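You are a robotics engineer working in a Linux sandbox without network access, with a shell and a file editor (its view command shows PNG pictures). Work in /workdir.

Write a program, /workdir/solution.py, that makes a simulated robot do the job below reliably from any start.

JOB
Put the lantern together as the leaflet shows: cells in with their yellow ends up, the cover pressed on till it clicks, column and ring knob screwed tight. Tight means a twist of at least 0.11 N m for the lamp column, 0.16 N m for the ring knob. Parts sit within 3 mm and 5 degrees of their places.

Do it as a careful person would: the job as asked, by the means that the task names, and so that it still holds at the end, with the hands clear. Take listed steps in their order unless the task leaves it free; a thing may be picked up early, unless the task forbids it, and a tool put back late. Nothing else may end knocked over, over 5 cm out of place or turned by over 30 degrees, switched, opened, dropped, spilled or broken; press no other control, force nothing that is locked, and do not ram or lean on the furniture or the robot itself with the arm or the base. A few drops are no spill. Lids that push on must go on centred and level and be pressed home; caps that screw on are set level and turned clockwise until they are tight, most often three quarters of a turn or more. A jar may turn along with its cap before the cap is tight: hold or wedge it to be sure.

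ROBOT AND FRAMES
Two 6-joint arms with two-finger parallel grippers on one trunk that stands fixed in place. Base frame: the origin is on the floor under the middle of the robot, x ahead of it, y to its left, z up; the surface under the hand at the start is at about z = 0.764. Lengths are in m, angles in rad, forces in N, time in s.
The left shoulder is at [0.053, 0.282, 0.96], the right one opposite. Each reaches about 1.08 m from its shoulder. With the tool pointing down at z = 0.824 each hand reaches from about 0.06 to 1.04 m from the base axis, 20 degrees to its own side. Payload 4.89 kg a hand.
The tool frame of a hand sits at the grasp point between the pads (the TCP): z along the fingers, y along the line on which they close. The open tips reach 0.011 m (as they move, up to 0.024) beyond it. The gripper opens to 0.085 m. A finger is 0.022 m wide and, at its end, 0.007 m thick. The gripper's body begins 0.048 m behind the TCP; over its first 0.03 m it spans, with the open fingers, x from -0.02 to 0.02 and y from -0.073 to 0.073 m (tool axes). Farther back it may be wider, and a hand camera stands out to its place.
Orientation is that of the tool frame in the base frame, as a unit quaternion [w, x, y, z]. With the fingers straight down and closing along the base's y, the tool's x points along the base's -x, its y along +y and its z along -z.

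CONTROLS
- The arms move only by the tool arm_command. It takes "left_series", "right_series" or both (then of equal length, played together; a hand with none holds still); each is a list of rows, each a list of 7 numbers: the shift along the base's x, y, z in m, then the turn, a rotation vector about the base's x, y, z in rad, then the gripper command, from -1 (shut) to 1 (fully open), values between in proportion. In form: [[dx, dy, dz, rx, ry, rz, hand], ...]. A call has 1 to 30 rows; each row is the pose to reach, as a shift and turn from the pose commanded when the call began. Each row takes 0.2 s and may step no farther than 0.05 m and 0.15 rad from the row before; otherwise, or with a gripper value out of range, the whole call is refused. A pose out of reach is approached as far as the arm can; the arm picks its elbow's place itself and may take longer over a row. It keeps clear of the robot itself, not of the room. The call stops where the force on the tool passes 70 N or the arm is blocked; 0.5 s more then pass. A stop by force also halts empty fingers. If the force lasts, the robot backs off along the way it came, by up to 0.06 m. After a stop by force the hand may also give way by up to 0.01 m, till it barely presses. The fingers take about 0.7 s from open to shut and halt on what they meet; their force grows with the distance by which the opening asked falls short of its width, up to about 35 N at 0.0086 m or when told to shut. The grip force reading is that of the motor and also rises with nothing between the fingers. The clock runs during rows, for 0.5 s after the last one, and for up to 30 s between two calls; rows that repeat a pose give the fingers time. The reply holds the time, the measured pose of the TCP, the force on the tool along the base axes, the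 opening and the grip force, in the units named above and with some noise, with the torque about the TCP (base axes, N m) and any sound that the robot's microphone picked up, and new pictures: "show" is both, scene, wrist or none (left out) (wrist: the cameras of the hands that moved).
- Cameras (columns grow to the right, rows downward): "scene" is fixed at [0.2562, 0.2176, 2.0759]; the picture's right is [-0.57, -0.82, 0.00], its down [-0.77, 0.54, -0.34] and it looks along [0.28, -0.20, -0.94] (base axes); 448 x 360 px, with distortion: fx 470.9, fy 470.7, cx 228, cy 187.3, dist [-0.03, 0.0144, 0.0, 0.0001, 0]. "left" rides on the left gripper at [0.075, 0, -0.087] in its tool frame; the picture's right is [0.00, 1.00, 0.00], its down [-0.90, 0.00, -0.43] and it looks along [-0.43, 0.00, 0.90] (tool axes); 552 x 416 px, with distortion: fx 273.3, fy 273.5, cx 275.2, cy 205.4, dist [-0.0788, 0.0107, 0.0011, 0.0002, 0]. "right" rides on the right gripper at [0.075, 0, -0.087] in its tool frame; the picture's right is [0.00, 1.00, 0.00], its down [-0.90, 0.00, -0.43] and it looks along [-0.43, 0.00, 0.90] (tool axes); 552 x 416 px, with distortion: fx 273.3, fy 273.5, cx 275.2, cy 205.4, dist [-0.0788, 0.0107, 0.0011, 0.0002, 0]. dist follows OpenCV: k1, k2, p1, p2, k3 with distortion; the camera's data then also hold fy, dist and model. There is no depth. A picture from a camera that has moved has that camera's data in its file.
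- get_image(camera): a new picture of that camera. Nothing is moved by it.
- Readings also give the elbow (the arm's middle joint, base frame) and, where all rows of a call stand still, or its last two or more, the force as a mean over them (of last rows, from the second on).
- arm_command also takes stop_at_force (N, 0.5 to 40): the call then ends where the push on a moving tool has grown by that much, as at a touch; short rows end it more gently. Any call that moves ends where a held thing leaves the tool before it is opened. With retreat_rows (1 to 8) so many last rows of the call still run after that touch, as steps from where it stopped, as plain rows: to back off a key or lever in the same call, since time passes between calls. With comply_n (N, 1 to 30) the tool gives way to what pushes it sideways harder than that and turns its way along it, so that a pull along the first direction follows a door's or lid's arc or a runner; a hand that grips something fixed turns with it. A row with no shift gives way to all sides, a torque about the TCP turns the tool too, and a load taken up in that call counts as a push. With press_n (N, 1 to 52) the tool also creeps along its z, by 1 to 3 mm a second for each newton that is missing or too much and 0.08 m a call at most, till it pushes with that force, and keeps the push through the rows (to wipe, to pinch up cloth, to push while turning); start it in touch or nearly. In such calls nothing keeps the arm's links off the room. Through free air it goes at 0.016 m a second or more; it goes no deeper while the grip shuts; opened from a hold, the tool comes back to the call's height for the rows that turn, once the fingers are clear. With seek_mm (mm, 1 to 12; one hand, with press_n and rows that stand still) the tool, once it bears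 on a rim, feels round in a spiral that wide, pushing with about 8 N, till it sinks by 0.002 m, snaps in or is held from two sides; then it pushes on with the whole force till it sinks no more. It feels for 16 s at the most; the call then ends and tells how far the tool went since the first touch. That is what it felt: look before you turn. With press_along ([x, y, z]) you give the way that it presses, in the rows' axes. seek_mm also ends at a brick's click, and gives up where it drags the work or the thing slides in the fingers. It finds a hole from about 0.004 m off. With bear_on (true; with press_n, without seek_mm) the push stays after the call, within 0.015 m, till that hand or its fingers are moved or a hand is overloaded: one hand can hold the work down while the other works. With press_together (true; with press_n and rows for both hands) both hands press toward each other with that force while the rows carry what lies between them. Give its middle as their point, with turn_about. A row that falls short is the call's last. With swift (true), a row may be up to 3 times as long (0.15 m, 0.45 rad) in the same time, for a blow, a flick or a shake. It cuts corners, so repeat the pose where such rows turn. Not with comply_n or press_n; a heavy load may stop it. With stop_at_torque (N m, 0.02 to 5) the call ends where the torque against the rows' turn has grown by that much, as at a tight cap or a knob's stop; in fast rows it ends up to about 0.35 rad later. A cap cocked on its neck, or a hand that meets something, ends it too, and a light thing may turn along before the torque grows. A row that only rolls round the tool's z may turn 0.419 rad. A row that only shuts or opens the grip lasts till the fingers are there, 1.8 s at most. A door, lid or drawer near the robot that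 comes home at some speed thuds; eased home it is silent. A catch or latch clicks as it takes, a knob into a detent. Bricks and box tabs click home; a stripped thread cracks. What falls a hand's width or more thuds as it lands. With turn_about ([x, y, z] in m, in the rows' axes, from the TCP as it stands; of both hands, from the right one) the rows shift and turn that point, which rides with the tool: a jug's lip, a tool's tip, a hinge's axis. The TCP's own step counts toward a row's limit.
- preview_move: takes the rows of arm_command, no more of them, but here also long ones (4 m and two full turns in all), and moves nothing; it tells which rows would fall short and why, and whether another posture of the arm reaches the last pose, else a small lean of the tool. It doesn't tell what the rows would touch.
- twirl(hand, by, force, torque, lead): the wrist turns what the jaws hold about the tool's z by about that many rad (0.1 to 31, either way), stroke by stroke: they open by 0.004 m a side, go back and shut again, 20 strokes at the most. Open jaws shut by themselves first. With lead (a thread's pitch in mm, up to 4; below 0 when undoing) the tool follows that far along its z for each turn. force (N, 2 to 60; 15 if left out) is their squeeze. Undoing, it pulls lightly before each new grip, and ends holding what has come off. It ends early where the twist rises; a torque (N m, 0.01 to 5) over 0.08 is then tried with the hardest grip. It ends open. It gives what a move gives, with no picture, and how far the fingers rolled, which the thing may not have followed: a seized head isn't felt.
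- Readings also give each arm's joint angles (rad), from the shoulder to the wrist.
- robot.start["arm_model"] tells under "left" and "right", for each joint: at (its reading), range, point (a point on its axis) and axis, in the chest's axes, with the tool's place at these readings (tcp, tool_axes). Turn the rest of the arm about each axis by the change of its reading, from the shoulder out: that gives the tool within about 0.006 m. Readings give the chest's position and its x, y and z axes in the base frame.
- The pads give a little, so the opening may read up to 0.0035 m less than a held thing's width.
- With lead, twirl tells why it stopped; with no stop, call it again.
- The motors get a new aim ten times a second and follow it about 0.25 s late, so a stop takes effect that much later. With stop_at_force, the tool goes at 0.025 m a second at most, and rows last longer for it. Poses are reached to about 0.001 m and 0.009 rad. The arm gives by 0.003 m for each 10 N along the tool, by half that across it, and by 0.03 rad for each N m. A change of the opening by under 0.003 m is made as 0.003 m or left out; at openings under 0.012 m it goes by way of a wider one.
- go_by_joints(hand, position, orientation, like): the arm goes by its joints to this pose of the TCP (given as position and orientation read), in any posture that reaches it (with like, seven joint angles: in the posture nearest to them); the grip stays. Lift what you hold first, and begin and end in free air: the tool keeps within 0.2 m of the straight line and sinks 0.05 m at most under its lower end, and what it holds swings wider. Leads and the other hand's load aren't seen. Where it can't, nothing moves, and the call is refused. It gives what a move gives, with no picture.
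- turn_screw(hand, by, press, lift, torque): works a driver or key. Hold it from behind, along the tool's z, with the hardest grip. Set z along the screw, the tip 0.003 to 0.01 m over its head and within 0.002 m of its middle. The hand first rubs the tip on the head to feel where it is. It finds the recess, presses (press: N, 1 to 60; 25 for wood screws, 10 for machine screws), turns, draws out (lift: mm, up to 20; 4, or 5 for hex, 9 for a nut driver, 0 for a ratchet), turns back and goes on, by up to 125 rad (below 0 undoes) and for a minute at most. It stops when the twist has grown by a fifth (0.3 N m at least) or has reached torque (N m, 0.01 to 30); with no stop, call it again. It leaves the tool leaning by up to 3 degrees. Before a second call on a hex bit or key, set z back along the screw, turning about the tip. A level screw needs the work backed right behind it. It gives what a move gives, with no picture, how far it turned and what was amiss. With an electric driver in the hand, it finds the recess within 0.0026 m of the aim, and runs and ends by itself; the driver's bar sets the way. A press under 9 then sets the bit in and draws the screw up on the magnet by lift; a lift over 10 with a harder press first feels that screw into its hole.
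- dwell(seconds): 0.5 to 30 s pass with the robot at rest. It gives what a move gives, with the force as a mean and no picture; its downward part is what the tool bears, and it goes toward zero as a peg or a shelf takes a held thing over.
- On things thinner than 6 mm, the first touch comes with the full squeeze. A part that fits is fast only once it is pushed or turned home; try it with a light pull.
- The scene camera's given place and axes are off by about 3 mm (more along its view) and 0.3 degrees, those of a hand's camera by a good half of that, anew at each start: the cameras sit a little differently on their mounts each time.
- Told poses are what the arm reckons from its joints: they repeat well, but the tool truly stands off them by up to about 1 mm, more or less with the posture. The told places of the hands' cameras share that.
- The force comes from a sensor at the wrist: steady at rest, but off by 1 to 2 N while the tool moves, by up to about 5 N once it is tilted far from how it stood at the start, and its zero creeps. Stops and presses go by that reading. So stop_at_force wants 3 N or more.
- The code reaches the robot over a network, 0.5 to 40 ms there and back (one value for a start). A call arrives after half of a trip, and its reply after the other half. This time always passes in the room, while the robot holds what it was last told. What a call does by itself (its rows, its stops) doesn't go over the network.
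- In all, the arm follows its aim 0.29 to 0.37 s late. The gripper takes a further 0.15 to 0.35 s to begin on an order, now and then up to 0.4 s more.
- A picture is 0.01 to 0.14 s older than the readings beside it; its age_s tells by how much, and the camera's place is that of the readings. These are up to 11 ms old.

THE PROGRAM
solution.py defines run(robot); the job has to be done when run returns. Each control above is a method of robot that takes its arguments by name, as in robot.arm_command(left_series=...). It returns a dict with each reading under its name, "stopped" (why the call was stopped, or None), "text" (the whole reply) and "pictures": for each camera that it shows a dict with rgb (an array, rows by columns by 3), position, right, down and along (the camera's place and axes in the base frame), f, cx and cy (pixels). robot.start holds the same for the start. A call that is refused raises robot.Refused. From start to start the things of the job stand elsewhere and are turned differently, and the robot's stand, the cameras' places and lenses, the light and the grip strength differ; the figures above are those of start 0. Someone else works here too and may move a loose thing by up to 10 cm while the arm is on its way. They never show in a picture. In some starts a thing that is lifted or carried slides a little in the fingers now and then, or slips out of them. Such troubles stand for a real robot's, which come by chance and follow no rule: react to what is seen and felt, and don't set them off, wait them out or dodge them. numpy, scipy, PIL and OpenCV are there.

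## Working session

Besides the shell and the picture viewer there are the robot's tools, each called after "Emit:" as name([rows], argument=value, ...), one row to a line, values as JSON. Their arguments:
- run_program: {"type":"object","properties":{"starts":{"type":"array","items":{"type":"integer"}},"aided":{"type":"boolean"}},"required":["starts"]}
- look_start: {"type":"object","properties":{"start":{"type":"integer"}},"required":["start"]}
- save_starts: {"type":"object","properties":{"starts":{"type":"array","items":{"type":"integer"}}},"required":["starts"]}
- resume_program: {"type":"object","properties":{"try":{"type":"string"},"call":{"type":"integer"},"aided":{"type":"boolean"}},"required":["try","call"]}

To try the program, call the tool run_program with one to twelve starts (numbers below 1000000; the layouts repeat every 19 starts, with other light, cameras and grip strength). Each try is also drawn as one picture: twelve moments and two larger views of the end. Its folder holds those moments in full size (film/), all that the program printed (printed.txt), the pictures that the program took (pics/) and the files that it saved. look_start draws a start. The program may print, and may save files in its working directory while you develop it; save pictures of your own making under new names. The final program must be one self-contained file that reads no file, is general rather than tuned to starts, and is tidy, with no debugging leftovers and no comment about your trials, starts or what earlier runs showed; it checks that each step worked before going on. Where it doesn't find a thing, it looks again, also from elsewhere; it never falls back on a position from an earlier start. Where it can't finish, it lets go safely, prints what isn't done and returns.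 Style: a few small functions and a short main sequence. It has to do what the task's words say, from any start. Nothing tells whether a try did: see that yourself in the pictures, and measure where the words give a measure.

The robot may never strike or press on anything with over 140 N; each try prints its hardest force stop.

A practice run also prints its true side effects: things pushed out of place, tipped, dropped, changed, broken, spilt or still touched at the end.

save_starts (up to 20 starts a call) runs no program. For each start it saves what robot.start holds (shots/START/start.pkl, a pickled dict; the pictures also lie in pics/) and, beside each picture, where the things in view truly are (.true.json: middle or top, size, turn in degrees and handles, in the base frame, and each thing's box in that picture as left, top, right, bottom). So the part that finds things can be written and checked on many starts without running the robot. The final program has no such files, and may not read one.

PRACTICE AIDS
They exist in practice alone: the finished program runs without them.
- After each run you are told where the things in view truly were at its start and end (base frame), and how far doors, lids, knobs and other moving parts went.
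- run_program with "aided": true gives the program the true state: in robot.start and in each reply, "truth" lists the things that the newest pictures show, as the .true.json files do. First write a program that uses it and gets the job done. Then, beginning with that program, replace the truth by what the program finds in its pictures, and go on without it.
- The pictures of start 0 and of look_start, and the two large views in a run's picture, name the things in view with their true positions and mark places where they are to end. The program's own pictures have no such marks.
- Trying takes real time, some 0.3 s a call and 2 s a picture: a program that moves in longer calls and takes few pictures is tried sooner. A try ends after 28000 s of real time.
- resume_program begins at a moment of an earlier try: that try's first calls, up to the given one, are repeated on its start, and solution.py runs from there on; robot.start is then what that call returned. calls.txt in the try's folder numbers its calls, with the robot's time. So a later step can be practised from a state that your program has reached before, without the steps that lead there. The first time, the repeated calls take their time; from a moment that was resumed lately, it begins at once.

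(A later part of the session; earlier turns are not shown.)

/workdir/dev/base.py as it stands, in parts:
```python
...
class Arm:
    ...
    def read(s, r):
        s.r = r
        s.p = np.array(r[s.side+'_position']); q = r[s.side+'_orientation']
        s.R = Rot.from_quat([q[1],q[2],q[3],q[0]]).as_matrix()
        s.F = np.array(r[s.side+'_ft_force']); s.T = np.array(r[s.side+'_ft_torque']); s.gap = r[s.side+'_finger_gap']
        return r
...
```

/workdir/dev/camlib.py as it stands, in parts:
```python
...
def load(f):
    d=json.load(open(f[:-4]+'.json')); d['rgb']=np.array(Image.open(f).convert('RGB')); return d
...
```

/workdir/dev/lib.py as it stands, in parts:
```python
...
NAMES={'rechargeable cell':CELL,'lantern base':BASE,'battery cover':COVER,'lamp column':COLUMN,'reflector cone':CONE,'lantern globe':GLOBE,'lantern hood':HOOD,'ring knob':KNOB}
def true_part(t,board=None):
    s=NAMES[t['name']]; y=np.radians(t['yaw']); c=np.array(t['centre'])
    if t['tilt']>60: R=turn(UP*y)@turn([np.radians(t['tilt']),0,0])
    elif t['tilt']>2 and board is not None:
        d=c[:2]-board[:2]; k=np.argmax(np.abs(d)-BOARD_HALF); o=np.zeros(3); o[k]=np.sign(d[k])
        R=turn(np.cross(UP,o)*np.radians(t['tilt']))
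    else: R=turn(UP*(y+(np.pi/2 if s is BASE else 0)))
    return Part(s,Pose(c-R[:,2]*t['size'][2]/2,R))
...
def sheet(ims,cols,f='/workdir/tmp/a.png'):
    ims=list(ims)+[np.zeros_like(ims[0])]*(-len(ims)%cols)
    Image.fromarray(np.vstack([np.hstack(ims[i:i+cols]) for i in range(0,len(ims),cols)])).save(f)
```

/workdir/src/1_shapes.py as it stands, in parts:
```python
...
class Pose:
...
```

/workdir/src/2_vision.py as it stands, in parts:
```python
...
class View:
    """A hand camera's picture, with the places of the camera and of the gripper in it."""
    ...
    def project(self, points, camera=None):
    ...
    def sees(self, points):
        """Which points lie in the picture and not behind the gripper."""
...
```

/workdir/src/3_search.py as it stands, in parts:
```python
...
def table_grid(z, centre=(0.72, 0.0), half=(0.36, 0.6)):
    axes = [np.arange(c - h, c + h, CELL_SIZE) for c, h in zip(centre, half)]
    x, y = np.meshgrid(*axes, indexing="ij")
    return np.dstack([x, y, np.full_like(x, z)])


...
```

```bash
cd /workdir && cat src/2_vision.py src/3_search.py
```

```text
# ---------------------------------------------------------------- pictures

ORIENTATIONS = 8


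class View:
    """A hand camera's picture, with the places of the camera and of the gripper in it."""

    def __init__(self, picture, tool, gap):
        self.tool, self.gap, self.lens = tool, gap, picture
        axes = np.array([picture["right"], picture["down"], picture["along"]], float).T
        self.told = self.camera = Pose(np.array(picture["position"], float), axes)
        rgb = np.asarray(picture["rgb"], np.float32)
        opponent = np.array([[2.2, -2.2, 0], [0, -1.3, 1.3], [1 / 3, 1 / 3, 1 / 3]], np.float32)
        self.image = cv2.GaussianBlur(rgb @ opponent.T, (0, 0), 0.7)
        self.colours = colour_maps(rgb)
        self.edges = edge_maps(self.image)

    def project(self, points, camera=None):
        q = (camera or self.camera).local(points)
        x, y = np.clip(q[:, :2] / np.maximum(q[:, 2:], 1e-3), -1.6, 1.6).T
        k1, k2, p1, p2, k3 = self.lens["dist"]
        r = x * x + y * y
        gain = 1 + r * (k1 + r * (k2 + r * k3))
        u = x * gain + 2 * p1 * x * y + p2 * (r + 2 * x * x)
        v = y * gain + p1 * (r + 2 * y * y) + 2 * p2 * x * y
        return np.c_[u * self.lens["f"] + self.lens["cx"], v * self.lens["fy"] + self.lens["cy"]]

    def on_plane(self, pixels, z):
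        lens = self.lens
        matrix = np.array([[lens["f"], 0, lens["cx"]], [0, lens["fy"], lens["cy"]], [0, 0, 1]])
        flat = cv2.undistortPoints(np.array(pixels, float).reshape(-1, 1, 2), matrix, np.array(lens["dist"], float))
        rays = np.c_[flat[:, 0], np.ones(len(flat))] @ self.camera.R.T
        return self.camera.p + rays * ((z - self.camera.p[2]) / np.minimum(rays[:, 2:], -0.05))

    def sees(self, points):
        """Which points lie in the picture and not behind the gripper."""
        pixels = self.project(points)
        seen = ((pixels > 5) & (pixels < np.array(self.image.shape[1::-1]) - 6)).all(axis=1)
        eye = self.tool.local(self.camera.p)
        rays = self.tool.local(points) - eye + 1e-9
        cuts = (gripper_boxes(self.gap)[:, :, None] - eye) / rays
        enter, leave = cuts.min(axis=1).max(axis=2), cuts.max(axis=1).min(axis=2)
        return seen & ~((enter < leave) & (enter < 1)).any(axis=0)


def colour_maps(rgb):
    """Masks of the parts' colours. Grey things are less red than both the wood and the cloth."""
    log = np.log(cv2.GaussianBlur(rgb, (0, 0), 1.0) + 8)
    red, blue, light = log[..., 0] - log[..., 1], log[..., 2] - log[..., 1], log.mean(axis=2)
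    smooth = cv2.GaussianBlur(red, (0, 0), 1.0)
    around = cv2.medianBlur(np.clip(smooth * 400 + 100, 0, 255).astype(np.uint8), 121) / 400 - 0.25
    grey = (red > -0.25) & (blue > -0.5)
    dark = light < np.percentile(light[:len(light) * 6 // 10], 75) - 0.55
    return {"red": red > 0.8, "blue": (red < -0.25) & (blue > 0), "yellow": (blue < -0.7) & (red < 0.4),
            "dark": grey & dark & (red < 0.17), "pale": grey & ~dark & (smooth < around - 0.035),
            "wood": (blue < -0.2) & (blue > -0.6) & (red > 0.12) & (red < 0.45)}


def edge_maps(image):
    """For each direction, how clearly an edge runs across it at each pixel (0 to 1)."""
    image = cv2.GaussianBlur(image, (0, 0), 0.7)
    level = cv2.GaussianBlur(image[..., 2], (0, 0), 2.5) + 30
    gx, gy = (cv2.Sobel(image, cv2.CV_32F, *d) / 8 for d in ((1, 0), (0, 1)))
    xx, xy, yy = ((a * b).sum(axis=2) / level ** 2 for a, b in ((gx, gx), (gx, gy), (gy, gy)))
    angles = np.arange(ORIENTATIONS) * np.pi / ORIENTATIONS
    across = np.sqrt(np.abs([xx * c * c + 2 * xy * c * s + yy * s * s
                             for c, s in zip(np.cos(angles).tolist(), np.sin(angles).tolist())]))
    excess = np.maximum(across - 1.5 * np.roll(across, ORIENTATIONS // 2, axis=0), 0)
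    return (excess ** 2 / (excess ** 2 + 0.02 ** 2)).astype(np.float16)


def hidden_by(part, points, eye):
    """Which points a part hides from the eye."""
    shape = part.shape
    if shape.clear:
        return np.zeros(len(points), bool)
    start, size = part.pose.local(points), np.hypot(shape.radius, shape.length / 2)
    rays = unit(part.pose.local(eye) - start)
    nearest = ((UP * shape.length / 2 - start) * rays).sum(axis=1)
    first, last = np.maximum(nearest - size, 0.001), np.maximum(nearest + size, 0.001)
    steps = first[:, None] + (last - first)[:, None] * np.linspace(0, 1, 28) ** 1.5
    q = start[:, None] + steps[..., None] * rays[:, None]
    r, h = np.hypot(q[..., 0], q[..., 1]), q[..., 2]
    wall = np.interp(h, shape.profile[:, 1], shape.profile[:, 0])
    return ((h > 5e-4) & (h < shape.profile[-1, 1] - 5e-4) & (r < wall - 5e-4) & (r > shape.bore + 5e-4)).any(axis=1)


def outline(shape, eye):
    """Points and tangents of the rims and silhouettes seen from the eye, in the part's frame."""
    points, tangents = [], []

    def ring_of(radius):
        a = np.linspace(0, 2 * np.pi, int(np.clip(radius * 2000, 12, 64)), endpoint=False)
        return np.c_[np.cos(a), np.sin(a), 0 * a], np.c_[-np.sin(a), np.cos(a), 0 * a]

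    for x, y, h, r in [(0, 0, h, r) for r, h in shape.rims] + list(shape.holes):
        out, along = ring_of(r)
        points.append(out * r + [x, y, h])
        tangents.append(along)
    for (r0, h0), (r1, h1) in zip(shape.profile, shape.profile[1:]):
        if h1 - h0 < 0.005:
            continue
        cosine = (r0 + (r1 - r0) / (h1 - h0) * (eye[2] - h0)) / (np.hypot(*eye[:2]) + 1e-9)
        for side in (-1, 1) if abs(cosine) < 1 else ():
            out = heading(np.arctan2(eye[1], eye[0]) + side * np.arccos(cosine))
            line = np.linspace(out * r0 + UP * h0, out * r1 + UP * h1, int((h1 - h0) / 0.003) + 2)[1:-1]
            points.append(line)
            tangents.append(np.tile(unit(out * (r1 - r0) + UP * (h1 - h0)), (len(line), 1)))
    if shape.ring is not None:
        h, r, tube = shape.ring
        out, along = (v[:, [0, 2, 1]] for v in ring_of(r))
        core = out * r + UP * h
        for side in (-1, 1):
            points.append(core + side * tube * unit(np.cross(along, core - eye)))
            tangents.append(along)
    return np.vstack(points), np.vstack(tangents)


def contour(view, part, others):
    """The visible outline: its points in the part's frame, their pixels and their normals."""
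    points, tangents = outline(part.shape, part.pose.local(view.camera.p))
    world = part.pose.world(points)
    keep = view.sees(world)
    for other in [part, *others]:
        if keep.any():
            keep[keep] = ~hidden_by(other, world[keep], view.camera.p)
    pixels = view.project(world[keep])
    along = unit(view.project(part.pose.world(points + tangents * 1e-4)[keep]) - pixels)
    return points[keep], pixels, along[:, ::-1] * [1, -1]


def nearest_edges(view, pixels, normals, reach):
    """For each pixel the offset along its normal to the likeliest edge, and that edge's strength."""
    offsets = np.arange(-reach - 1, reach + 1.01, 0.5)
    grid = (pixels[:, None] + offsets[:, None] * normals[:, None]).astype(np.float32)
    aside = (normals[:, None, ::-1] * [1, -1]).astype(np.float32)
    lines = sum(cv2.remap(view.image, grid + k * aside, None, cv2.INTER_CUBIC) for k in (-1, 0, 1)) / 3
    slope = np.linalg.norm(lines[:, 2:] - lines[:, :-2], axis=2) / (lines[..., 2].mean(axis=1, keepdims=True) + 30)
    before, here, after = slope[:, :-2], slope[:, 1:-1], slope[:, 2:]
    merit = (here > before) * (here >= after) * here / (here + 0.1) * np.exp(-(offsets[2:-2] / reach) ** 2)
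    best = np.arange(len(pixels)), merit.argmax(axis=1)
    bend = np.minimum(before[best] + after[best] - 2 * here[best], -1e-6)
    offset = offsets[2:-2][best[1]] + np.clip(0.25 * (before[best] - after[best]) / bend, -0.25, 0.25)
    return offset, (merit[best] > 0) * here[best] ** 2 / (here[best] ** 2 + 0.05 ** 2)


def adjust(model, sigma, views, others=(), reaches=(3, 2.5, 2, 1.5, 1.5)):
    """Fits parameters x to the pictures' edges; model(x) gives parts and a correction of the camera."""
    sigma, x = np.array(sigma, float), np.zeros(len(sigma))
    for reach in reaches:
        parts, fix = model(x)
        matches = []
        for view, (k, part) in itertools.product(views, enumerate(parts)):
            if fix is not None:
                view.camera = view.told @ fix
            points, pixels, normals = contour(view, part, [*others, *parts[:k], *parts[k + 1:]])
            if len(points):
                offset, strength = nearest_edges(view, pixels, normals, reach)
                matches.append((view, k, points, pixels + offset[:, None] * normals, normals, strength))
        if not matches:
            break

        def misfit(x):
            parts, fix = model(x)
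            return np.concatenate([((view.project(parts[k].pose.world(points), fix and view.told @ fix) - edge)
                                    * normals).sum(axis=1) for view, k, points, edge, normals, _ in matches])

        error, strength = misfit(x), np.concatenate([m[-1] for m in matches])
        jacobian = np.array([(misfit(x + 0.01 * d) - error) / 0.01 for d in np.diag(sigma)]).T
        step = np.zeros(len(x))
        for _ in range(5):
            weight = strength / (1 + ((error + jacobian @ step) / (0.3 * reach)) ** 2) ** 2
            step = -np.linalg.solve(jacobian.T * weight @ jacobian + np.eye(len(x)),
                                    jacobian.T @ (weight * error) + x / sigma)
        x = x + step * sigma
    return x


def moved(part, x, axes=np.eye(3), pivot=None):
    """The part shifted by x[:3] and tipped by x[3:6] in these axes, and spun about its own by x[6]."""
    pivot = part.middle if pivot is None else pivot
    tip = turn(axes @ x[3:6])
    return Part(part.shape, Pose(pivot + tip @ (part.pose.p - pivot) + axes @ x[:3], tip @ part.pose.R @ turn(UP * x[6])))


def support(part, views, others=()):
    """The share of the part's visible outline that lies on an edge."""
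    good, count = 0.0, 0
    for view in views:
        points, pixels, normals = contour(view, part, others)
        if len(points):
            offset, strength = nearest_edges(view, pixels, normals, 1.5)
            good, count = good + (strength * np.exp(-(offset / 0.8) ** 2)).sum(), count + len(points)
    return good / (count + 10)


# ---------------------------------------------------------------- finding things

CELL_SIZE = 0.004
FOUND = 0.2


def table_grid(z, centre=(0.72, 0.0), half=(0.36, 0.6)):
    axes = [np.arange(c - h, c + h, CELL_SIZE) for c, h in zip(centre, half)]
    x, y = np.meshgrid(*axes, indexing="ij")
    return np.dstack([x, y, np.full_like(x, z)])


def colour_share(views, colours, points):
    """For each point, the share of the views that show one of these colours there."""
    hits, seen = np.zeros(len(points)), np.zeros(len(points))
    for view in views:
        visible = view.sees(points)
        u, v = np.round(view.project(points[visible])).astype(int).T
        hits[visible] += np.any([view.colours[c][v, u] for c in colours], axis=0)
        seen += visible
    return hits / np.maximum(seen, 1)


def find_board(views):
    """The pose of the board's top, x across it and away from the robot."""
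    grid = table_grid(BOARD_Z)
    wood = colour_share(views, ["wood"], grid.reshape(-1, 3)).reshape(grid.shape[:2]) > 0.5
    wood = cv2.morphologyEx(wood.astype(np.uint8), cv2.MORPH_OPEN, np.ones((3, 3)))
    count, labels, stats, _ = cv2.connectedComponentsWithStats(wood)
    if count < 2:
        return None
    points = grid[labels == 1 + stats[1:, cv2.CC_STAT_AREA].argmax()]
    centre, size, angle = cv2.minAreaRect(points[:, :2].astype(np.float32))
    if np.abs(np.sort(size) - 2 * BOARD_HALF).max() > 0.04:
        return None
    return upright(centre, BOARD_Z, np.radians((angle + 45) % 90 - 45))


def beyond_edge(board, points):
    """How far points lie outside the board's edges, along its x and y."""
    return np.abs(board.local(points)[..., :2]) - BOARD_HALF


def attitudes(shape, spot, board):
    """The ways a part may rest with its middle over this spot."""
    beyond = beyond_edge(board, spot)
    z = BOARD_Z if beyond.max() < 0 else TABLE_Z
    spins = {BASE: np.arange(10) * 2 * np.pi / 30, KNOB: np.arange(6) * np.pi / 6}.get(shape, [0.0])
    poses = [upright(spot, z, spin) for spin in spins]
    if abs(beyond.max()) < shape.radius + 0.01 and shape.radius > 0.02:
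        k = beyond.argmax()
        outward = board.R[:, k] * np.sign(board.local(spot)[k])
        for tilt in (0.0, 0.14, 0.27):
            R = turn(np.cross(UP, outward) * tilt)
            poses.append(Pose(upright(spot, BOARD_Z - 0.006 * tilt).p - R[:, 2] * [1, 1, 0] * shape.length / 2, R))
    for yaw in np.arange(36 if shape.rolls else 0) * np.pi / 18:
        R = turn(UP * yaw) @ turn([np.pi / 2, 0, 0])
        poses.append(Pose(upright(spot, z + shape.radius).p - R[:, 2] * shape.length / 2, R))
    return [Part(shape, pose) for pose in poses]


def slide_onto_edges(part, views, span, axes=np.eye(3)[:2]):
    """The part slid along two axes, by up to span, to where most edges lie under its outline."""
    steps = np.linspace(-span, span, 2 * min(int(span / 0.0012), 12) + 1)
    shifts = np.dstack(np.meshgrid(steps, steps)).reshape(-1, 2)
    total, count = np.zeros(len(shifts)), 10
    for view in views:
        _, pixels, normals = contour(view, part, ())
        origin, *ends = view.project(part.middle + np.vstack([np.zeros(3), axes * 0.001]))
        places = pixels + (shifts @ (np.array(ends) - origin) * 1000)[:, None]
        u, v = np.clip(np.round(places), 0, np.array(view.image.shape[1::-1]) - 1).astype(int).transpose(2, 0, 1)
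        bins = np.round(np.arctan2(normals[:, 1], normals[:, 0]) / np.pi * ORIENTATIONS).astype(int) % ORIENTATIONS
        total, count = total + view.edges[bins, v, u].sum(axis=1, dtype=np.float32), count + len(pixels)
    return Part(part.shape, part.pose.shifted(shifts[total.argmax()] @ axes), total.max() / count)


def colour_match(part, views):
    shares = [colour_share(views, [colour], part.pose.world([UP * h]))[0] for h, colour in part.shape.colours]
    return 0.3 + 0.7 * np.mean(shares) if shares else 1.0


def refine(part, views, others=(), tipping=0.1):
    """The part's pose fitted to the pictures, and scored by its edges and colours."""
    sigma = [0.004, 0.004, 0.002, tipping, tipping, tipping, 0.3]
    part = moved(part, adjust(lambda x: ([moved(part, x)], None), sigma, views, others, (4, 3, 2.5, 2, 1.5, 1.5)))
    part.score = support(part, views, others) * colour_match(part, views)
    return part


def best_views(views, spot, count=3):
    around = spot + np.array([[0, 0, 0], [0.03, 0, 0.03], [-0.03, 0, 0], [0, 0.03, 0], [0, -0.03, 0]])
    seen = [(-view.sees(around).sum(), np.linalg.norm(view.camera.p - spot), k) for k, view in enumerate(views)]
    return [views[k] for hits, _, k in sorted(seen)[:count] if hits <= -3]


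def recognise(shape, spot, views, board, others, span=0.015):
    """The best fit of this shape near a spot."""
    views = best_views(views, spot)
    if not views:
        return None
    guesses = [slide_onto_edges(part, views, span) for part in attitudes(shape, spot, board)]
    guesses.sort(key=lambda part: -part.score * colour_match(part, views))
    return max((refine(part, views, others) for part in guesses[:3]), key=lambda part: part.score)


def likely_spots(shape, views, board, others, count):
    """Spots on and around the board where the pictures agree on the shape's colours."""
    colours = {colour for _, colour in shape.colours} or {"pale", "dark"}
    heights = [BOARD_Z + shape.length * (0.6 if shape.rolls or shape is CONE else 0.3)]
    heights += [BOARD_Z - 0.004 + shape.radius] * shape.rolls
    spots = []
    for z in heights:
        grid = table_grid(z, board.p[:2] - [0.04, 0], BOARD_HALF + [0.11, 0.15])
        share = colour_share(views, colours, grid.reshape(-1, 3)).reshape(grid.shape[:2])
        share *= (board.local(grid)[..., 0] < BOARD_HALF[0] + 0.045) & (distance_to(others, grid) > 0.003)
        near, far = (cv2.GaussianBlur(share, (0, 0), k * shape.radius / CELL_SIZE) for k in (0.6, 2))
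        merit = near - 0.7 * far
        peaks = (merit == maximum_filter(merit, 7)) & (merit > 0.07)
        spots += zip(merit[peaks], grid[peaks])
    chosen = []
    for _, spot in sorted(spots, key=lambda s: -s[0]):
        if all(np.linalg.norm((spot - other)[:2]) > 0.012 for other in chosen):
            chosen.append(spot)
    return chosen[:count]


def distance_to(parts, points):
    """The distance of points from the nearest of the parts, each taken as a stack of cylinders."""
    best = np.full(np.shape(points)[:-1], 1.0)
    for part in parts:
        q = part.pose.local(points)
        r, h = np.hypot(q[..., 0], q[..., 1]), q[..., 2]
        for radius, low, high in part.shape.drums:
            side, end = r - radius, np.maximum(low - h, h - high)
            best = np.minimum(best, np.hypot(np.maximum(side, 0), np.maximum(end, 0))
                              + np.minimum(np.maximum(side, end), 0))
    return best


def search(shape, views, board, others, wanted=1):
    """The best fits of this shape in the pictures, apart from the parts that are known."""
    fits = [recognise(shape, spot, views, board, others) for spot in likely_spots(shape, views, board, others, 4 + 3 * wanted)]
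    found = []
    for part in sorted(filter(None, fits), key=lambda part: -part.score):
        if part.score > FOUND and distance_to([*others, *found], part.middle) > shape.radius / 2:
            found.append(part)
    return found[:wanted]
```

```bash
cd /workdir && cat dev/lib.py dev/t2.py dev/base.py dev/t1.py; cat solution.py | tail -60
```

```text
import glob, pickle, json, sys, time
src=''.join(open(f).read() for f in sorted(glob.glob('/workdir/src/[0-9]*.py')))
exec(compile(src,'solution','exec'))
from PIL import Image
NAMES={'rechargeable cell':CELL,'lantern base':BASE,'battery cover':COVER,'lamp column':COLUMN,'reflector cone':CONE,'lantern globe':GLOBE,'lantern hood':HOOD,'ring knob':KNOB}
def true_part(t,board=None):
    s=NAMES[t['name']]; y=np.radians(t['yaw']); c=np.array(t['centre'])
    if t['tilt']>60: R=turn(UP*y)@turn([np.radians(t['tilt']),0,0])
    elif t['tilt']>2 and board is not None:
        d=c[:2]-board[:2]; k=np.argmax(np.abs(d)-BOARD_HALF); o=np.zeros(3); o[k]=np.sign(d[k])
        R=turn(np.cross(UP,o)*np.radians(t['tilt']))
    else: R=turn(UP*(y+(np.pi/2 if s is BASE else 0)))
    return Part(s,Pose(c-R[:,2]*t['size'][2]/2,R))
def draw(view,parts,others=(),scale=3,half=70,centre=None):
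    im=cv2.resize(np.ascontiguousarray(view.lens['rgb']),None,fx=scale,fy=scale,interpolation=cv2.INTER_CUBIC)
    for p in parts:
        _,px,n=contour(view,p,[o for o in [*others,*parts] if o is not p])
        for u in px: cv2.circle(im,tuple(np.round((u+0.5)*scale-0.5).astype(int).tolist()),1,(0,255,0),-1)
    if half is None: return im[::-1,::-1]
    c=view.project((parts[0].middle if centre is None else centre)[None])[0]*scale
    return cv2.getRectSubPix(im,(int(2*half*scale),)*2,tuple(c.tolist()))[::-1,::-1]
def sheet(ims,cols,f='/workdir/tmp/a.png'):
    ims=list(ims)+[np.zeros_like(ims[0])]*(-len(ims)%cols)
    Image.fromarray(np.vstack([np.hstack(ims[i:i+cols]) for i in range(0,len(ims),cols)])).save(f)
exec(open('/workdir/dev/lib.py').read())
FOUND=0.05
for run in sys.argv[1:]:
    d,T=pickle.load(open(f'runs/{run}/data.pkl','rb'))
    bt=np.array([t for t in T if 'board' in t['name']][0]['centre'])
    parts=[true_part(t,bt) for t in T if t['name'] in NAMES]
    V=[View(x[2],Pose(x[4],x[5]),x[6]) for x in d if x[0]=='survey']; t0=time.time()
    board=find_board(V); o=f'{run} board {np.round((board.p-bt)[:2]*1000)} '
    known=[]
    for s,n in ((BASE,1),(HOOD,1),(COVER,1),(CELL,3),(COLUMN,1),(KNOB,1),(CONE,1),(GLOBE,1)):
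        f=search(s,V,board,known,n+1); o+=' | '+s.name
        for p in f[:n]:
            t=min([q for q in parts if q.shape is s],key=lambda q:np.linalg.norm(q.middle-p.middle))
            e,a=np.linalg.norm(t.middle-p.middle)*1000,np.degrees(np.arccos(min(1,t.pose.axis@p.pose.axis)))
            o+=' %.2f'%p.score+(' (ERR %.0fmm %.0fdeg)'%(e,a) if e>5 or a>8 else '')
        if len(f)<n: o+=' MISSING'
        if len(f)>n: o+=' [%.2f]'%f[n].score
        known+=f[:n]
    print(o,round(time.time()-t0,1))
import numpy as np, pickle
from scipy.spatial.transform import Rotation as Rot
DOWN = np.diag([-1.0, 1.0, -1.0])
def rz(a): return Rot.from_rotvec([0,0,a]).as_matrix()
def ry(a): return Rot.from_rotvec([0,a,0]).as_matrix()
def rx(a): return Rot.from_rotvec([a,0,0]).as_matrix()
class Arm:
    def __init__(s, robot, side):
        s.robot, s.side, s.grip = robot, side, 1.0
        s.read(robot.start)
    def read(s, r):
        s.r = r
        s.p = np.array(r[s.side+'_position']); q = r[s.side+'_orientation']
        s.R = Rot.from_quat([q[1],q[2],q[3],q[0]]).as_matrix()
        s.F = np.array(r[s.side+'_ft_force']); s.T = np.array(r[s.side+'_ft_torque']); s.gap = r[s.side+'_finger_gap']
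        return r
    def rows(s, rows, **kw):
        return s.read(s.robot.arm_command(**{s.side+'_series':[[float(v) for v in r] for r in rows]}, **kw))
    def go(s, p=None, R=None, grip=None, step=0.04, turn=0.14, **kw):
        p = s.p if p is None else np.array(p); R = s.R if R is None else R
        if grip is not None: s.grip = grip
        d = p - s.p; w = Rot.from_matrix(R @ s.R.T).as_rotvec()
        n = int(max(1, np.ceil(np.linalg.norm(d)/step), np.ceil(np.linalg.norm(w)/turn)))
        if n > 30:
            s.rows([[*(d*i/n), *(w*i/n), s.grip] for i in range(1,31)])
            return s.go(p, R, step=step, turn=turn, **kw)
        return s.rows([[*(d*i/n), *(w*i/n), s.grip] for i in range(1,n+1)], **kw)
    def look(s):
        return s.robot.get_image(camera=s.side)['pictures'][s.side]
    def aim(s, target, dist, R):
        cam = np.array(target) - dist*(R@np.array([-0.4316,0,0.9021]))
        return s.go(cam - R@np.array([0.075,0,-0.087]), R)
def truth(r, name):
    return [t for t in r['truth'] if name in t['name']]
def tip(g): return 0.011+np.sqrt(0.0571**2-(0.0371-(0.085-g)/2)**2)-0.0434
def G(w): return float(np.clip(w/0.085*2-1,-1,1))
def st(A,tag=''):
    t=[l[:260] for l in A.r['text'].split('\n') if not l.startswith(('left','right','chest','clock'))]
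    print(tag,A.p,'F',A.F,'T',A.T,'gap',A.gap,A.r[A.side+'_gripper_force'],t)
def hold(A,g,n=1,**kw):
    A.grip=g; return A.rows([[0,0,0,0,0,0,g]]*n,**kw)
def tr(robot,names):
    r=robot.get_image(camera='scene')
    for t in r['truth']:
        if any(n in t['name'] for n in names): print('   ',t['name'],t['centre'],t.get('yaw'),t.get('tilt'),t.get('foot_top_z'))
def frame(az,tilt,roll=0): return rz(az-np.pi)@ry(-tilt)@DOWN@rz(roll)
def brace(L,b,az,t=1.0):
    F=frame(az,t); u=np.array([np.cos(az),np.sin(az),0])
    p=np.array([b[0],b[1],0.849])-F@[0.011,0,tip(0.064)]
    L.go(p+u*0.12+[0,0,0.1],F,grip=G(0.064)); L.go(p+u*0.08+[0,0,0.008]); L.go(p+[0,0,0.008])
    L.go(p-[0,0,0.01],stop_at_force=4); st(L,'touch')
    hold(L,G(0.064),3,press_n=15,press_along=[0,0,-1],bear_on=True); st(L,'bear')
def yaws(robot,names=('column','cover')):
    T=robot.get_image(camera='left')['truth']
    return [t['yaw'] for n in names for t in T if n in t['name']]
def creep(robot,R,d,n,lim,names=('column','cover')):
    for i in range(n):
        R.rows([[0,0,0,0,0,d,-1]]*4); y=yaws(robot,names)
        print('  ',round(np.degrees(Rot.from_matrix(R.R@DOWN).as_rotvec()[2]),1),R.T[2],[l for l in R.r['text'].split('\n') if 'heard' in l], y, (y[0]-y[1])%360)
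        if abs(R.T[2])>lim: break
exec(open('/workdir/dev/lib.py').read())
ims=[]; out={}
for run in ('013_start0','013_start2','013_start13'):
    d,T=pickle.load(open(f'runs/{run}/data.pkl','rb'))
    board=np.array([t for t in T if 'board' in t['name']][0]['centre'])
    parts=[true_part(t,board) for t in T if t['name'] in NAMES]
    base=[p for p in parts if p.shape is BASE][0]
    for side in ('left','right'):
        t0=time.time()
        V=[View(x[2],Pose(x[4],x[5]),x[6]) for x in d if x[0]=='calib' and x[1]==side]; t1=time.time()
        m=lambda x:([moved(base,np.r_[x[:3],0,0,0,x[3]])],Pose(x[4:7],turn(x[7:10])))
        x=adjust(m,[0.005,0.005,0.002,0.1]+[0.002]*3+[0.005]*3,V,[p for p in parts if p is not base],(5,4,3,2,1.5,1.5))
        print(run,side,np.round(x*1000,2),support(m(x)[0][0],V),round(t1-t0,2),round(time.time()-t1,2))
        if run=='013_start2' and side=='left': ims+=[draw(v,m(x)[0],half=75,scale=2) for v in V[::3]]
        fix=m(x)[1]; out[run,side]=fix
        C=[x for x in d if x[0] in NAMES and x[1]==side]
        for a,b in zip(C[::2],C[1::2]):
            V=[View(x[2],Pose(x[4],x[5]),x[6]) for x in (a,b)]
            for v in V: v.camera=v.told@fix
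            p=min([p for p in parts if p.shape is NAMES[a[0]]],key=lambda p:np.linalg.norm(V[0].project(p.middle[None])-[275,205]))
            o=[q for q in parts if q is not p]
            x=adjust(lambda x:([moved(p,x)],None),[0.003]*3+[0.1]*3+[0.5],V,o)
            q=moved(p,x); print('   ',p.shape.name,np.round(x*1000,1),np.round(support(q,V,o),2))
            if run=='013_start2': ims.append(draw(V[0],[q],o,half=75,scale=2) if p.shape.radius>0.025 or p.shape is COLUMN else draw(V[0],[q],o,half=37.5,scale=4))
sheet(ims,4)
            return s.go(p, R, step=step, turn=turn, **kw)
        return s.rows([[*(d*i/n), *(w*i/n), s.grip] for i in range(1,n+1)], **kw)
    def look(s):
        return s.robot.get_image(camera=s.side)['pictures'][s.side]
    def aim(s, target, dist, R):
        cam = np.array(target) - dist*(R@np.array([-0.4316,0,0.9021]))
        return s.go(cam - R@np.array([0.075,0,-0.087]), R)
def truth(r, name):
    return [t for t in r['truth'] if name in t['name']]
def tip(g): return 0.011+np.sqrt(0.0571**2-(0.0371-(0.085-g)/2)**2)-0.0434
def G(w): return float(np.clip(w/0.085*2-1,-1,1))
def st(A,tag=''):
    t=[l[:260] for l in A.r['text'].split('\n') if not l.startswith(('left','right','chest','clock'))]
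    print(tag,A.p,'F',A.F,'T',A.T,'gap',A.gap,A.r[A.side+'_gripper_force'],t)
def hold(A,g,n=1,**kw):
    A.grip=g; return A.rows([[0,0,0,0,0,0,g]]*n,**kw)
def tr(robot,names):
    r=robot.get_image(camera='scene')
    for t in r['truth']:
        if any(n in t['name'] for n in names): print('   ',t['name'],t['centre'],t.get('yaw'),t.get('tilt'),t.get('foot_top_z'))
def frame(az,tilt,roll=0): return rz(az-np.pi)@ry(-tilt)@DOWN@rz(roll)
def brace(L,b,az,t=1.0):
    F=frame(az,t); u=np.array([np.cos(az),np.sin(az),0])
    p=np.array([b[0],b[1],0.849])-F@[0.011,0,tip(0.064)]
    L.go(p+u*0.12+[0,0,0.1],F,grip=G(0.064)); L.go(p+u*0.08+[0,0,0.008]); L.go(p+[0,0,0.008])
    L.go(p-[0,0,0.01],stop_at_force=4); st(L,'touch')
    hold(L,G(0.064),3,press_n=15,press_along=[0,0,-1],bear_on=True); st(L,'bear')
def yaws(robot,names=('column','cover')):
    T=robot.get_image(camera='left')['truth']
    return [t['yaw'] for n in names for t in T if n in t['name']]
def creep(robot,R,d,n,lim,names=('column','cover')):
    for i in range(n):
        R.rows([[0,0,0,0,0,d,-1]]*4); y=yaws(robot,names)
        print('  ',round(np.degrees(Rot.from_matrix(R.R@DOWN).as_rotvec()[2]),1),R.T[2],[l for l in R.r['text'].split('\n') if 'heard' in l], y, (y[0]-y[1])%360)
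        if abs(R.T[2])>lim: break
def run(robot):
    L, R = Arm(robot,'left'), Arm(robot,'right')
    data=[]; things={}
    def snap(A,tag):
        r=robot.get_image(camera=A.side); data.append((tag,A.side,r['pictures'][A.side],r['truth'],A.p,A.R,A.gap))
        for t in r['truth']: things[(t['name'],round(t['centre'][0],2),round(t['centre'][1],2))]=t
    for x,yl,yr in ((0.53,0.33,-0.08),(0.77,0.33,-0.08),(0.77,0.12,-0.29),(0.53,0.12,-0.29)):
        if yr>-0.1: L.go([x,yl,1.06],DOWN); R.go([x,yr,1.06],DOWN)
        else: R.go([x,yr,1.06],DOWN); L.go([x,yl,1.06],DOWN)
        snap(L,'survey'); snap(R,'survey')
    L.go([0.45,0.42,1.08]); R.go([0.45,-0.4,1.08])
    parts=[t for t in things.values() if any(n in t['name'] for n in ('cell','cone','globe','hood','cover','column','knob','lantern base'))]
    b=np.array([t for t in parts if 'base' in t['name']][0]['centre'])
    for A,sg in ((L,1),(R,-1)):
        for yaw,tilt,d in ((0,0,0.23),(1.3,0,0.23),(-1.3,0,0.23),(0,0.45,0.25)):
            A.aim(b+[0,0,0.02],d,frame(np.pi+yaw+sg*-0.3,tilt)); snap(A,'calib')
        for t in parts:
            c=np.array(t['centre'])
            if (c[1]>0)!=(sg>0) or 'base' in t['name']: continue
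            az=np.arctan2(sg*0.42-c[1],0.06-c[0])%(2*np.pi); far=np.hypot(c[0]-0.06,c[1]-sg*0.42)>0.85
            for da in (-0.6,0.6):
                A.aim([c[0],c[1],max(c[2],0.795)],0.23,rz(az-np.pi)@ry(-0.25*far)@rz(da)@DOWN); snap(A,t['name'])
        A.go(A.p+[-0.05,0,0.1]); A.go([0.45,sg*0.42,1.08],DOWN)
    pickle.dump((data,list(things.values())),open('data.pkl','wb'))
    print([t for t in things.values() if 'leaflet' in t['name']])
```

```bash
cd /workdir && cat > dev/t3.py <<'E'
exec(open('/workdir/dev/lib.py').read())
run=sys.argv[1]
d,T=pickle.load(open(f'runs/{run}/data.pkl','rb'))
bt=np.array([t for t in T if 'board' in t['name']][0]['centre'])
parts=[true_part(t,bt) for t in T if t['name'] in NAMES]
print(bt,[(t['name'],t['centre'],t['yaw'],t['tilt']) for t in T if 'cell' in t['name'] or 'knob' in t['name'] or 'globe' in t['name']])
V=[View(x[2],Pose(x[4],x[5]),x[6]) for x in d if x[0]=='survey']
sheet([np.ascontiguousarray(v.lens['rgb'])[::-1,::-1] for v in [V[2],V[4],V[3],V[5],V[0],V[6],V[1],V[7]]][:8],4)
E
python dev/t3.py 013_start0
```

```text
[ 0.693 -0.03   0.776] [('rechargeable cell', [0.655, 0.222, 0.804], -17.0, 0), ('rechargeable cell', [0.492, -0.015, 0.773], 89.0, 90), ('rechargeable cell', [0.476, 0.144, 0.773], 89.0, 90), ('lantern globe', [0.77, -0.302, 0.819], -84.0, 0), ('ring knob', [0.818, -0.199, 0.786], -32.0, 90)]
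```

View /workdir/tmp/a.png

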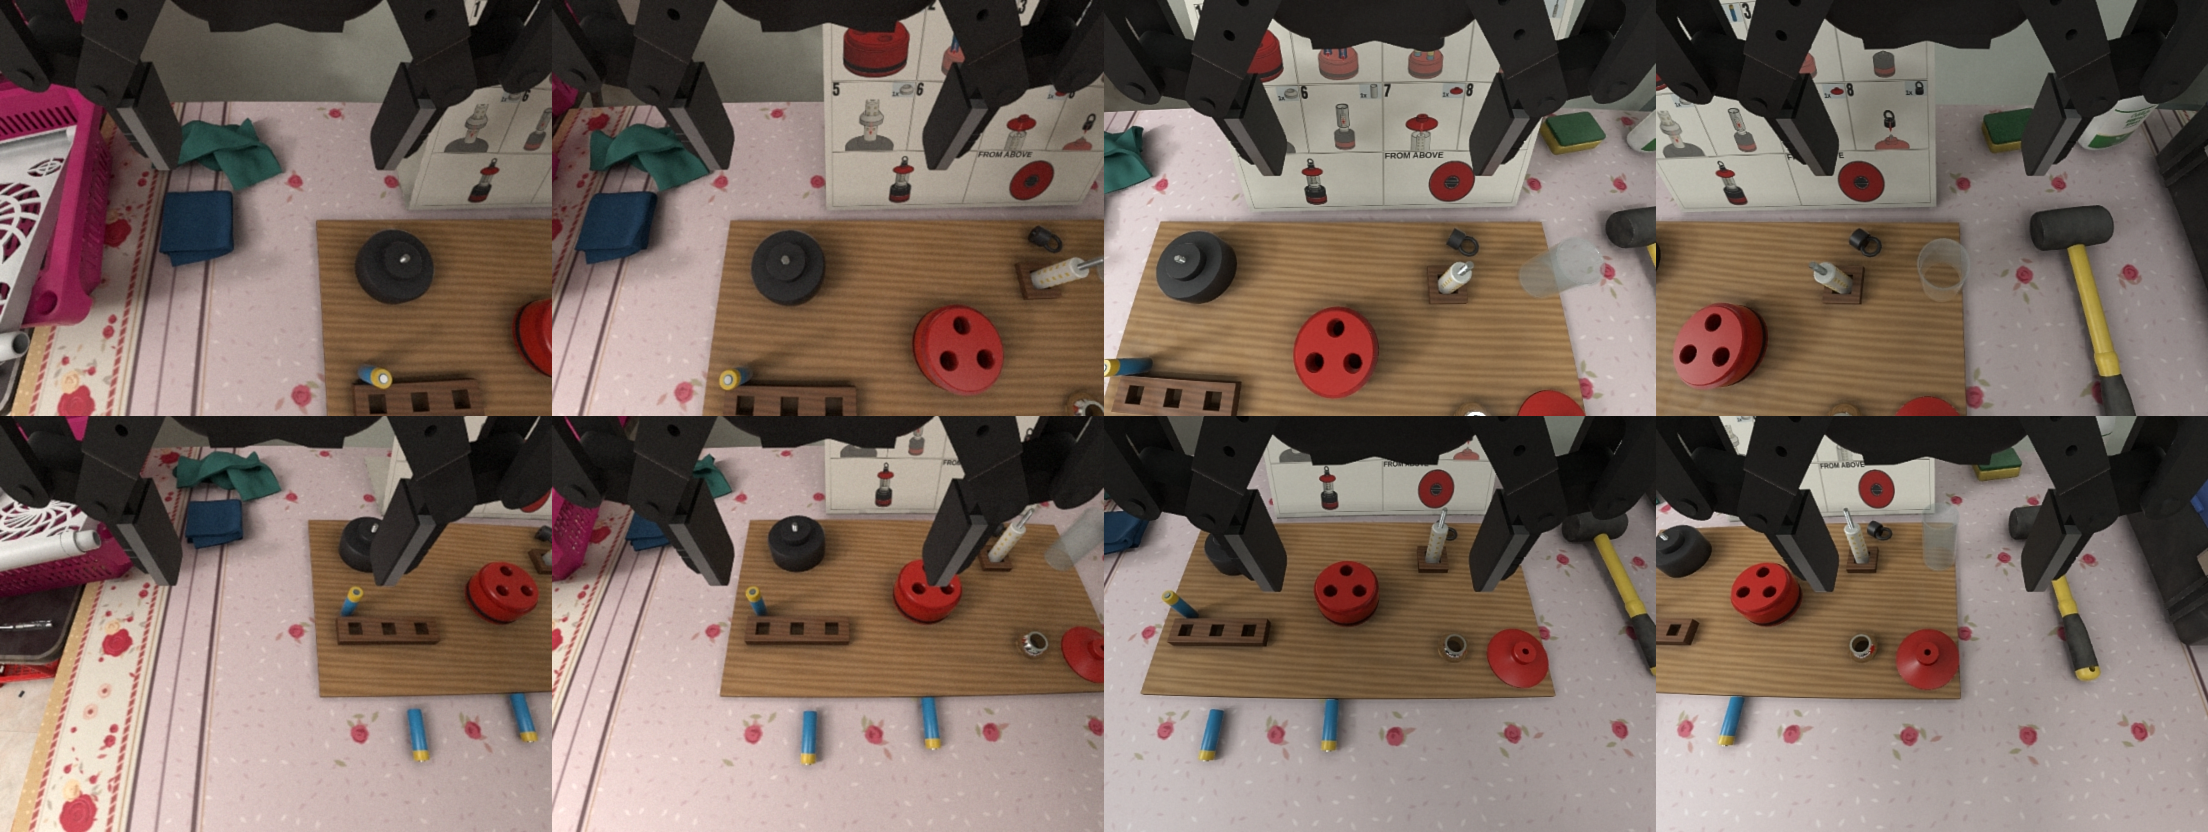

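```bash
cd /workdir && cat > dev/t4.py <<'E'
exec(open('/workdir/dev/lib.py').read())
np.set_printoptions(precision=2,suppress=True,linewidth=200)
for k in range(19):
    s=pickle.load(open(f'shots/{k}/start.pkl','rb'))
    T=json.load(open(glob.glob(f'shots/{k}/pics/*scene.true.json')[0])); T=T if isinstance(T,list) else T['things']
    bt=np.array([t for t in T if 'board' in t['name']][0]['centre'])
    for side in ('left','right'):
        q=s[side+'_orientation']; tool=Pose(np.array(s[side+'_position']),Rotation.from_quat([*q[1:],q[0]]).as_matrix())
        v=View(s['pictures'][side],tool,0.085)
        log=np.log(cv2.GaussianBlur(v.lens['rgb'].astype(np.float32),(0,0),1.0)+8); c=np.dstack([log[...,0]-log[...,1],log[...,2]-log[...,1],log.mean(2)])
        def med(P):
            P=P[v.sees(P)]
            if len(P)<5: return np.full(3,np.nan)
            u,w=np.round(v.project(P)).astype(int).T; return np.median(c[w,u],axis=0)
        g=table_grid(BOARD_Z,bt[:2],BOARD_HALF).reshape(-1,3); W=med(g)
        g=table_grid(TABLE_Z,bt[:2]-[0.05,0],BOARD_HALF+[0.05,0.1]).reshape(-1,3); g=g[(np.abs(g-bt)[:,:2]-BOARD_HALF).max(1)>0.02]; C=med(g)
        o=''
        for n in ('globe','cover','column','hood'):
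            t=[t for t in T if n in t['name']]
            if t: o+=f' {n} {med(np.array(t[0]["centre"])+np.random.randn(30,3)*0.005)-W}'
        if side=='right' or k%4==0: print(k,side[0],'W',W,'C-W',C-W,o)
E
python dev/t4.py 2>&1 | sed 's/\[nan nan nan\]/-/g'
```

```text
0 l W [ 0.29 -0.37  4.46] C-W [-0.18  0.35  0.74]  globe - cover [-0.25  0.35 -0.69] column [-0.21  0.24  0.5 ] hood -
0 r W [ 0.23 -0.33  4.54] C-W [-0.17  0.32  0.51]  globe [-0.2   0.23  0.13] cover [-0.25  0.32 -0.56] column [-0.21  0.25  0.27] hood [ 0.87  0.23 -0.43]
1 r W [ 0.25 -0.36  4.64] C-W [-0.18  0.33  0.55]  globe [-0.21  0.25  0.16] cover - column [-0.19  0.2   0.31] hood [ 0.92  0.22 -0.45]
2 r W [ 0.26 -0.35  4.6 ] C-W [-0.17  0.33  0.51]  globe [-0.25  0.32  0.4 ] cover [-0.23  0.34 -0.87] column [-0.19  0.22  0.42] hood [ 0.91  0.24 -0.47]
3 r W [ 0.18 -0.28  4.52] C-W [-0.17  0.32  0.6 ]  globe [-0.01 -0.01 -0.1 ] cover [-0.26  0.32 -0.75] column [-0.19  0.21  0.34] hood [ 0.85  0.24 -0.44]
4 l W [ 0.26 -0.35  4.56] C-W [-0.18  0.34  0.7 ]  globe - cover [-0.25  0.35 -0.85] column - hood -
4 r W [ 0.25 -0.35  4.69] C-W [-0.17  0.32  0.45]  globe [-0.14  0.19  0.02] cover - column [-0.17  0.18  0.14] hood [ 0.73  0.27 -0.27]
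5 r W [ 0.25 -0.34  4.65] C-W [-0.17  0.32  0.52]  globe [-0.16  0.19  0.02] cover [-0.22  0.32 -1.21] column [-0.19  0.16  0.25] hood [ 0.68  0.28 -0.23]
6 r W [ 0.25 -0.3   4.76] C-W [-0.17  0.32  0.58]  globe [-0.21  0.26  0.2 ] cover [-0.23  0.32 -0.8 ] column [-0.18  0.19  0.28] hood [ 0.91  0.22 -0.36]
7 r W [ 0.27 -0.36  4.5 ] C-W [-0.18  0.34  0.56]  globe [-0.22  0.25  0.15] cover - column [-0.18  0.19  0.3 ] hood [ 0.96  0.24 -0.47]
8 l W [ 0.25 -0.34  4.51] C-W [-0.18  0.34  0.73]  globe - cover [-0.26  0.33 -0.64] column - hood -
8 r W [ 0.27 -0.36  4.58] C-W [-0.17  0.33  0.6 ]  globe [-0.24  0.3   0.35] cover [-0.24  0.33 -0.6 ] column [-0.19  0.19  0.26] hood [ 0.67  0.28 -0.16]
Traceback (most recent call last):
  File "/workdir/dev/t4.py", line 6, in <module>
    bt=np.array([t for t in T if 'board' in t['name']][0]['centre'])
                ~~~~~~~~~~~~~~~~~~~~~~~~~~~~~~~~~~~~~~^^^
IndexError: list index out of range
```

```bash
cd /workdir && cat > dev/t5.py <<'E'
exec(open('/workdir/dev/lib.py').read())
ims=[]
for run,ks in (('013_start0',(3,5)),('013_start2',(3,5)),('013_start13',(3,5))):
    d,T=pickle.load(open(f'runs/{run}/data.pkl','rb'))
    S=[x for x in d if x[0]=='survey']
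    for k in ks:
        rgb=S[k][2]['rgb'].astype(np.float32)
        log=np.log(cv2.GaussianBlur(rgb,(0,0),1.5)+8); red,blue=log[...,0]-log[...,1],log[...,2]-log[...,1]
        tint=red+0.53*blue
        around=cv2.medianBlur(np.clip(tint*400+100,0,255).astype(np.uint8),151)/400-0.25
        m=np.clip(128+(tint-around)*1500,0,255).astype(np.uint8)
        ims+=[S[k][2]['rgb'][::-1,::-1],np.dstack([m]*3)[::-1,::-1]]
sheet(ims,4)
E
python dev/t5.py
```

```text
(no output)
```

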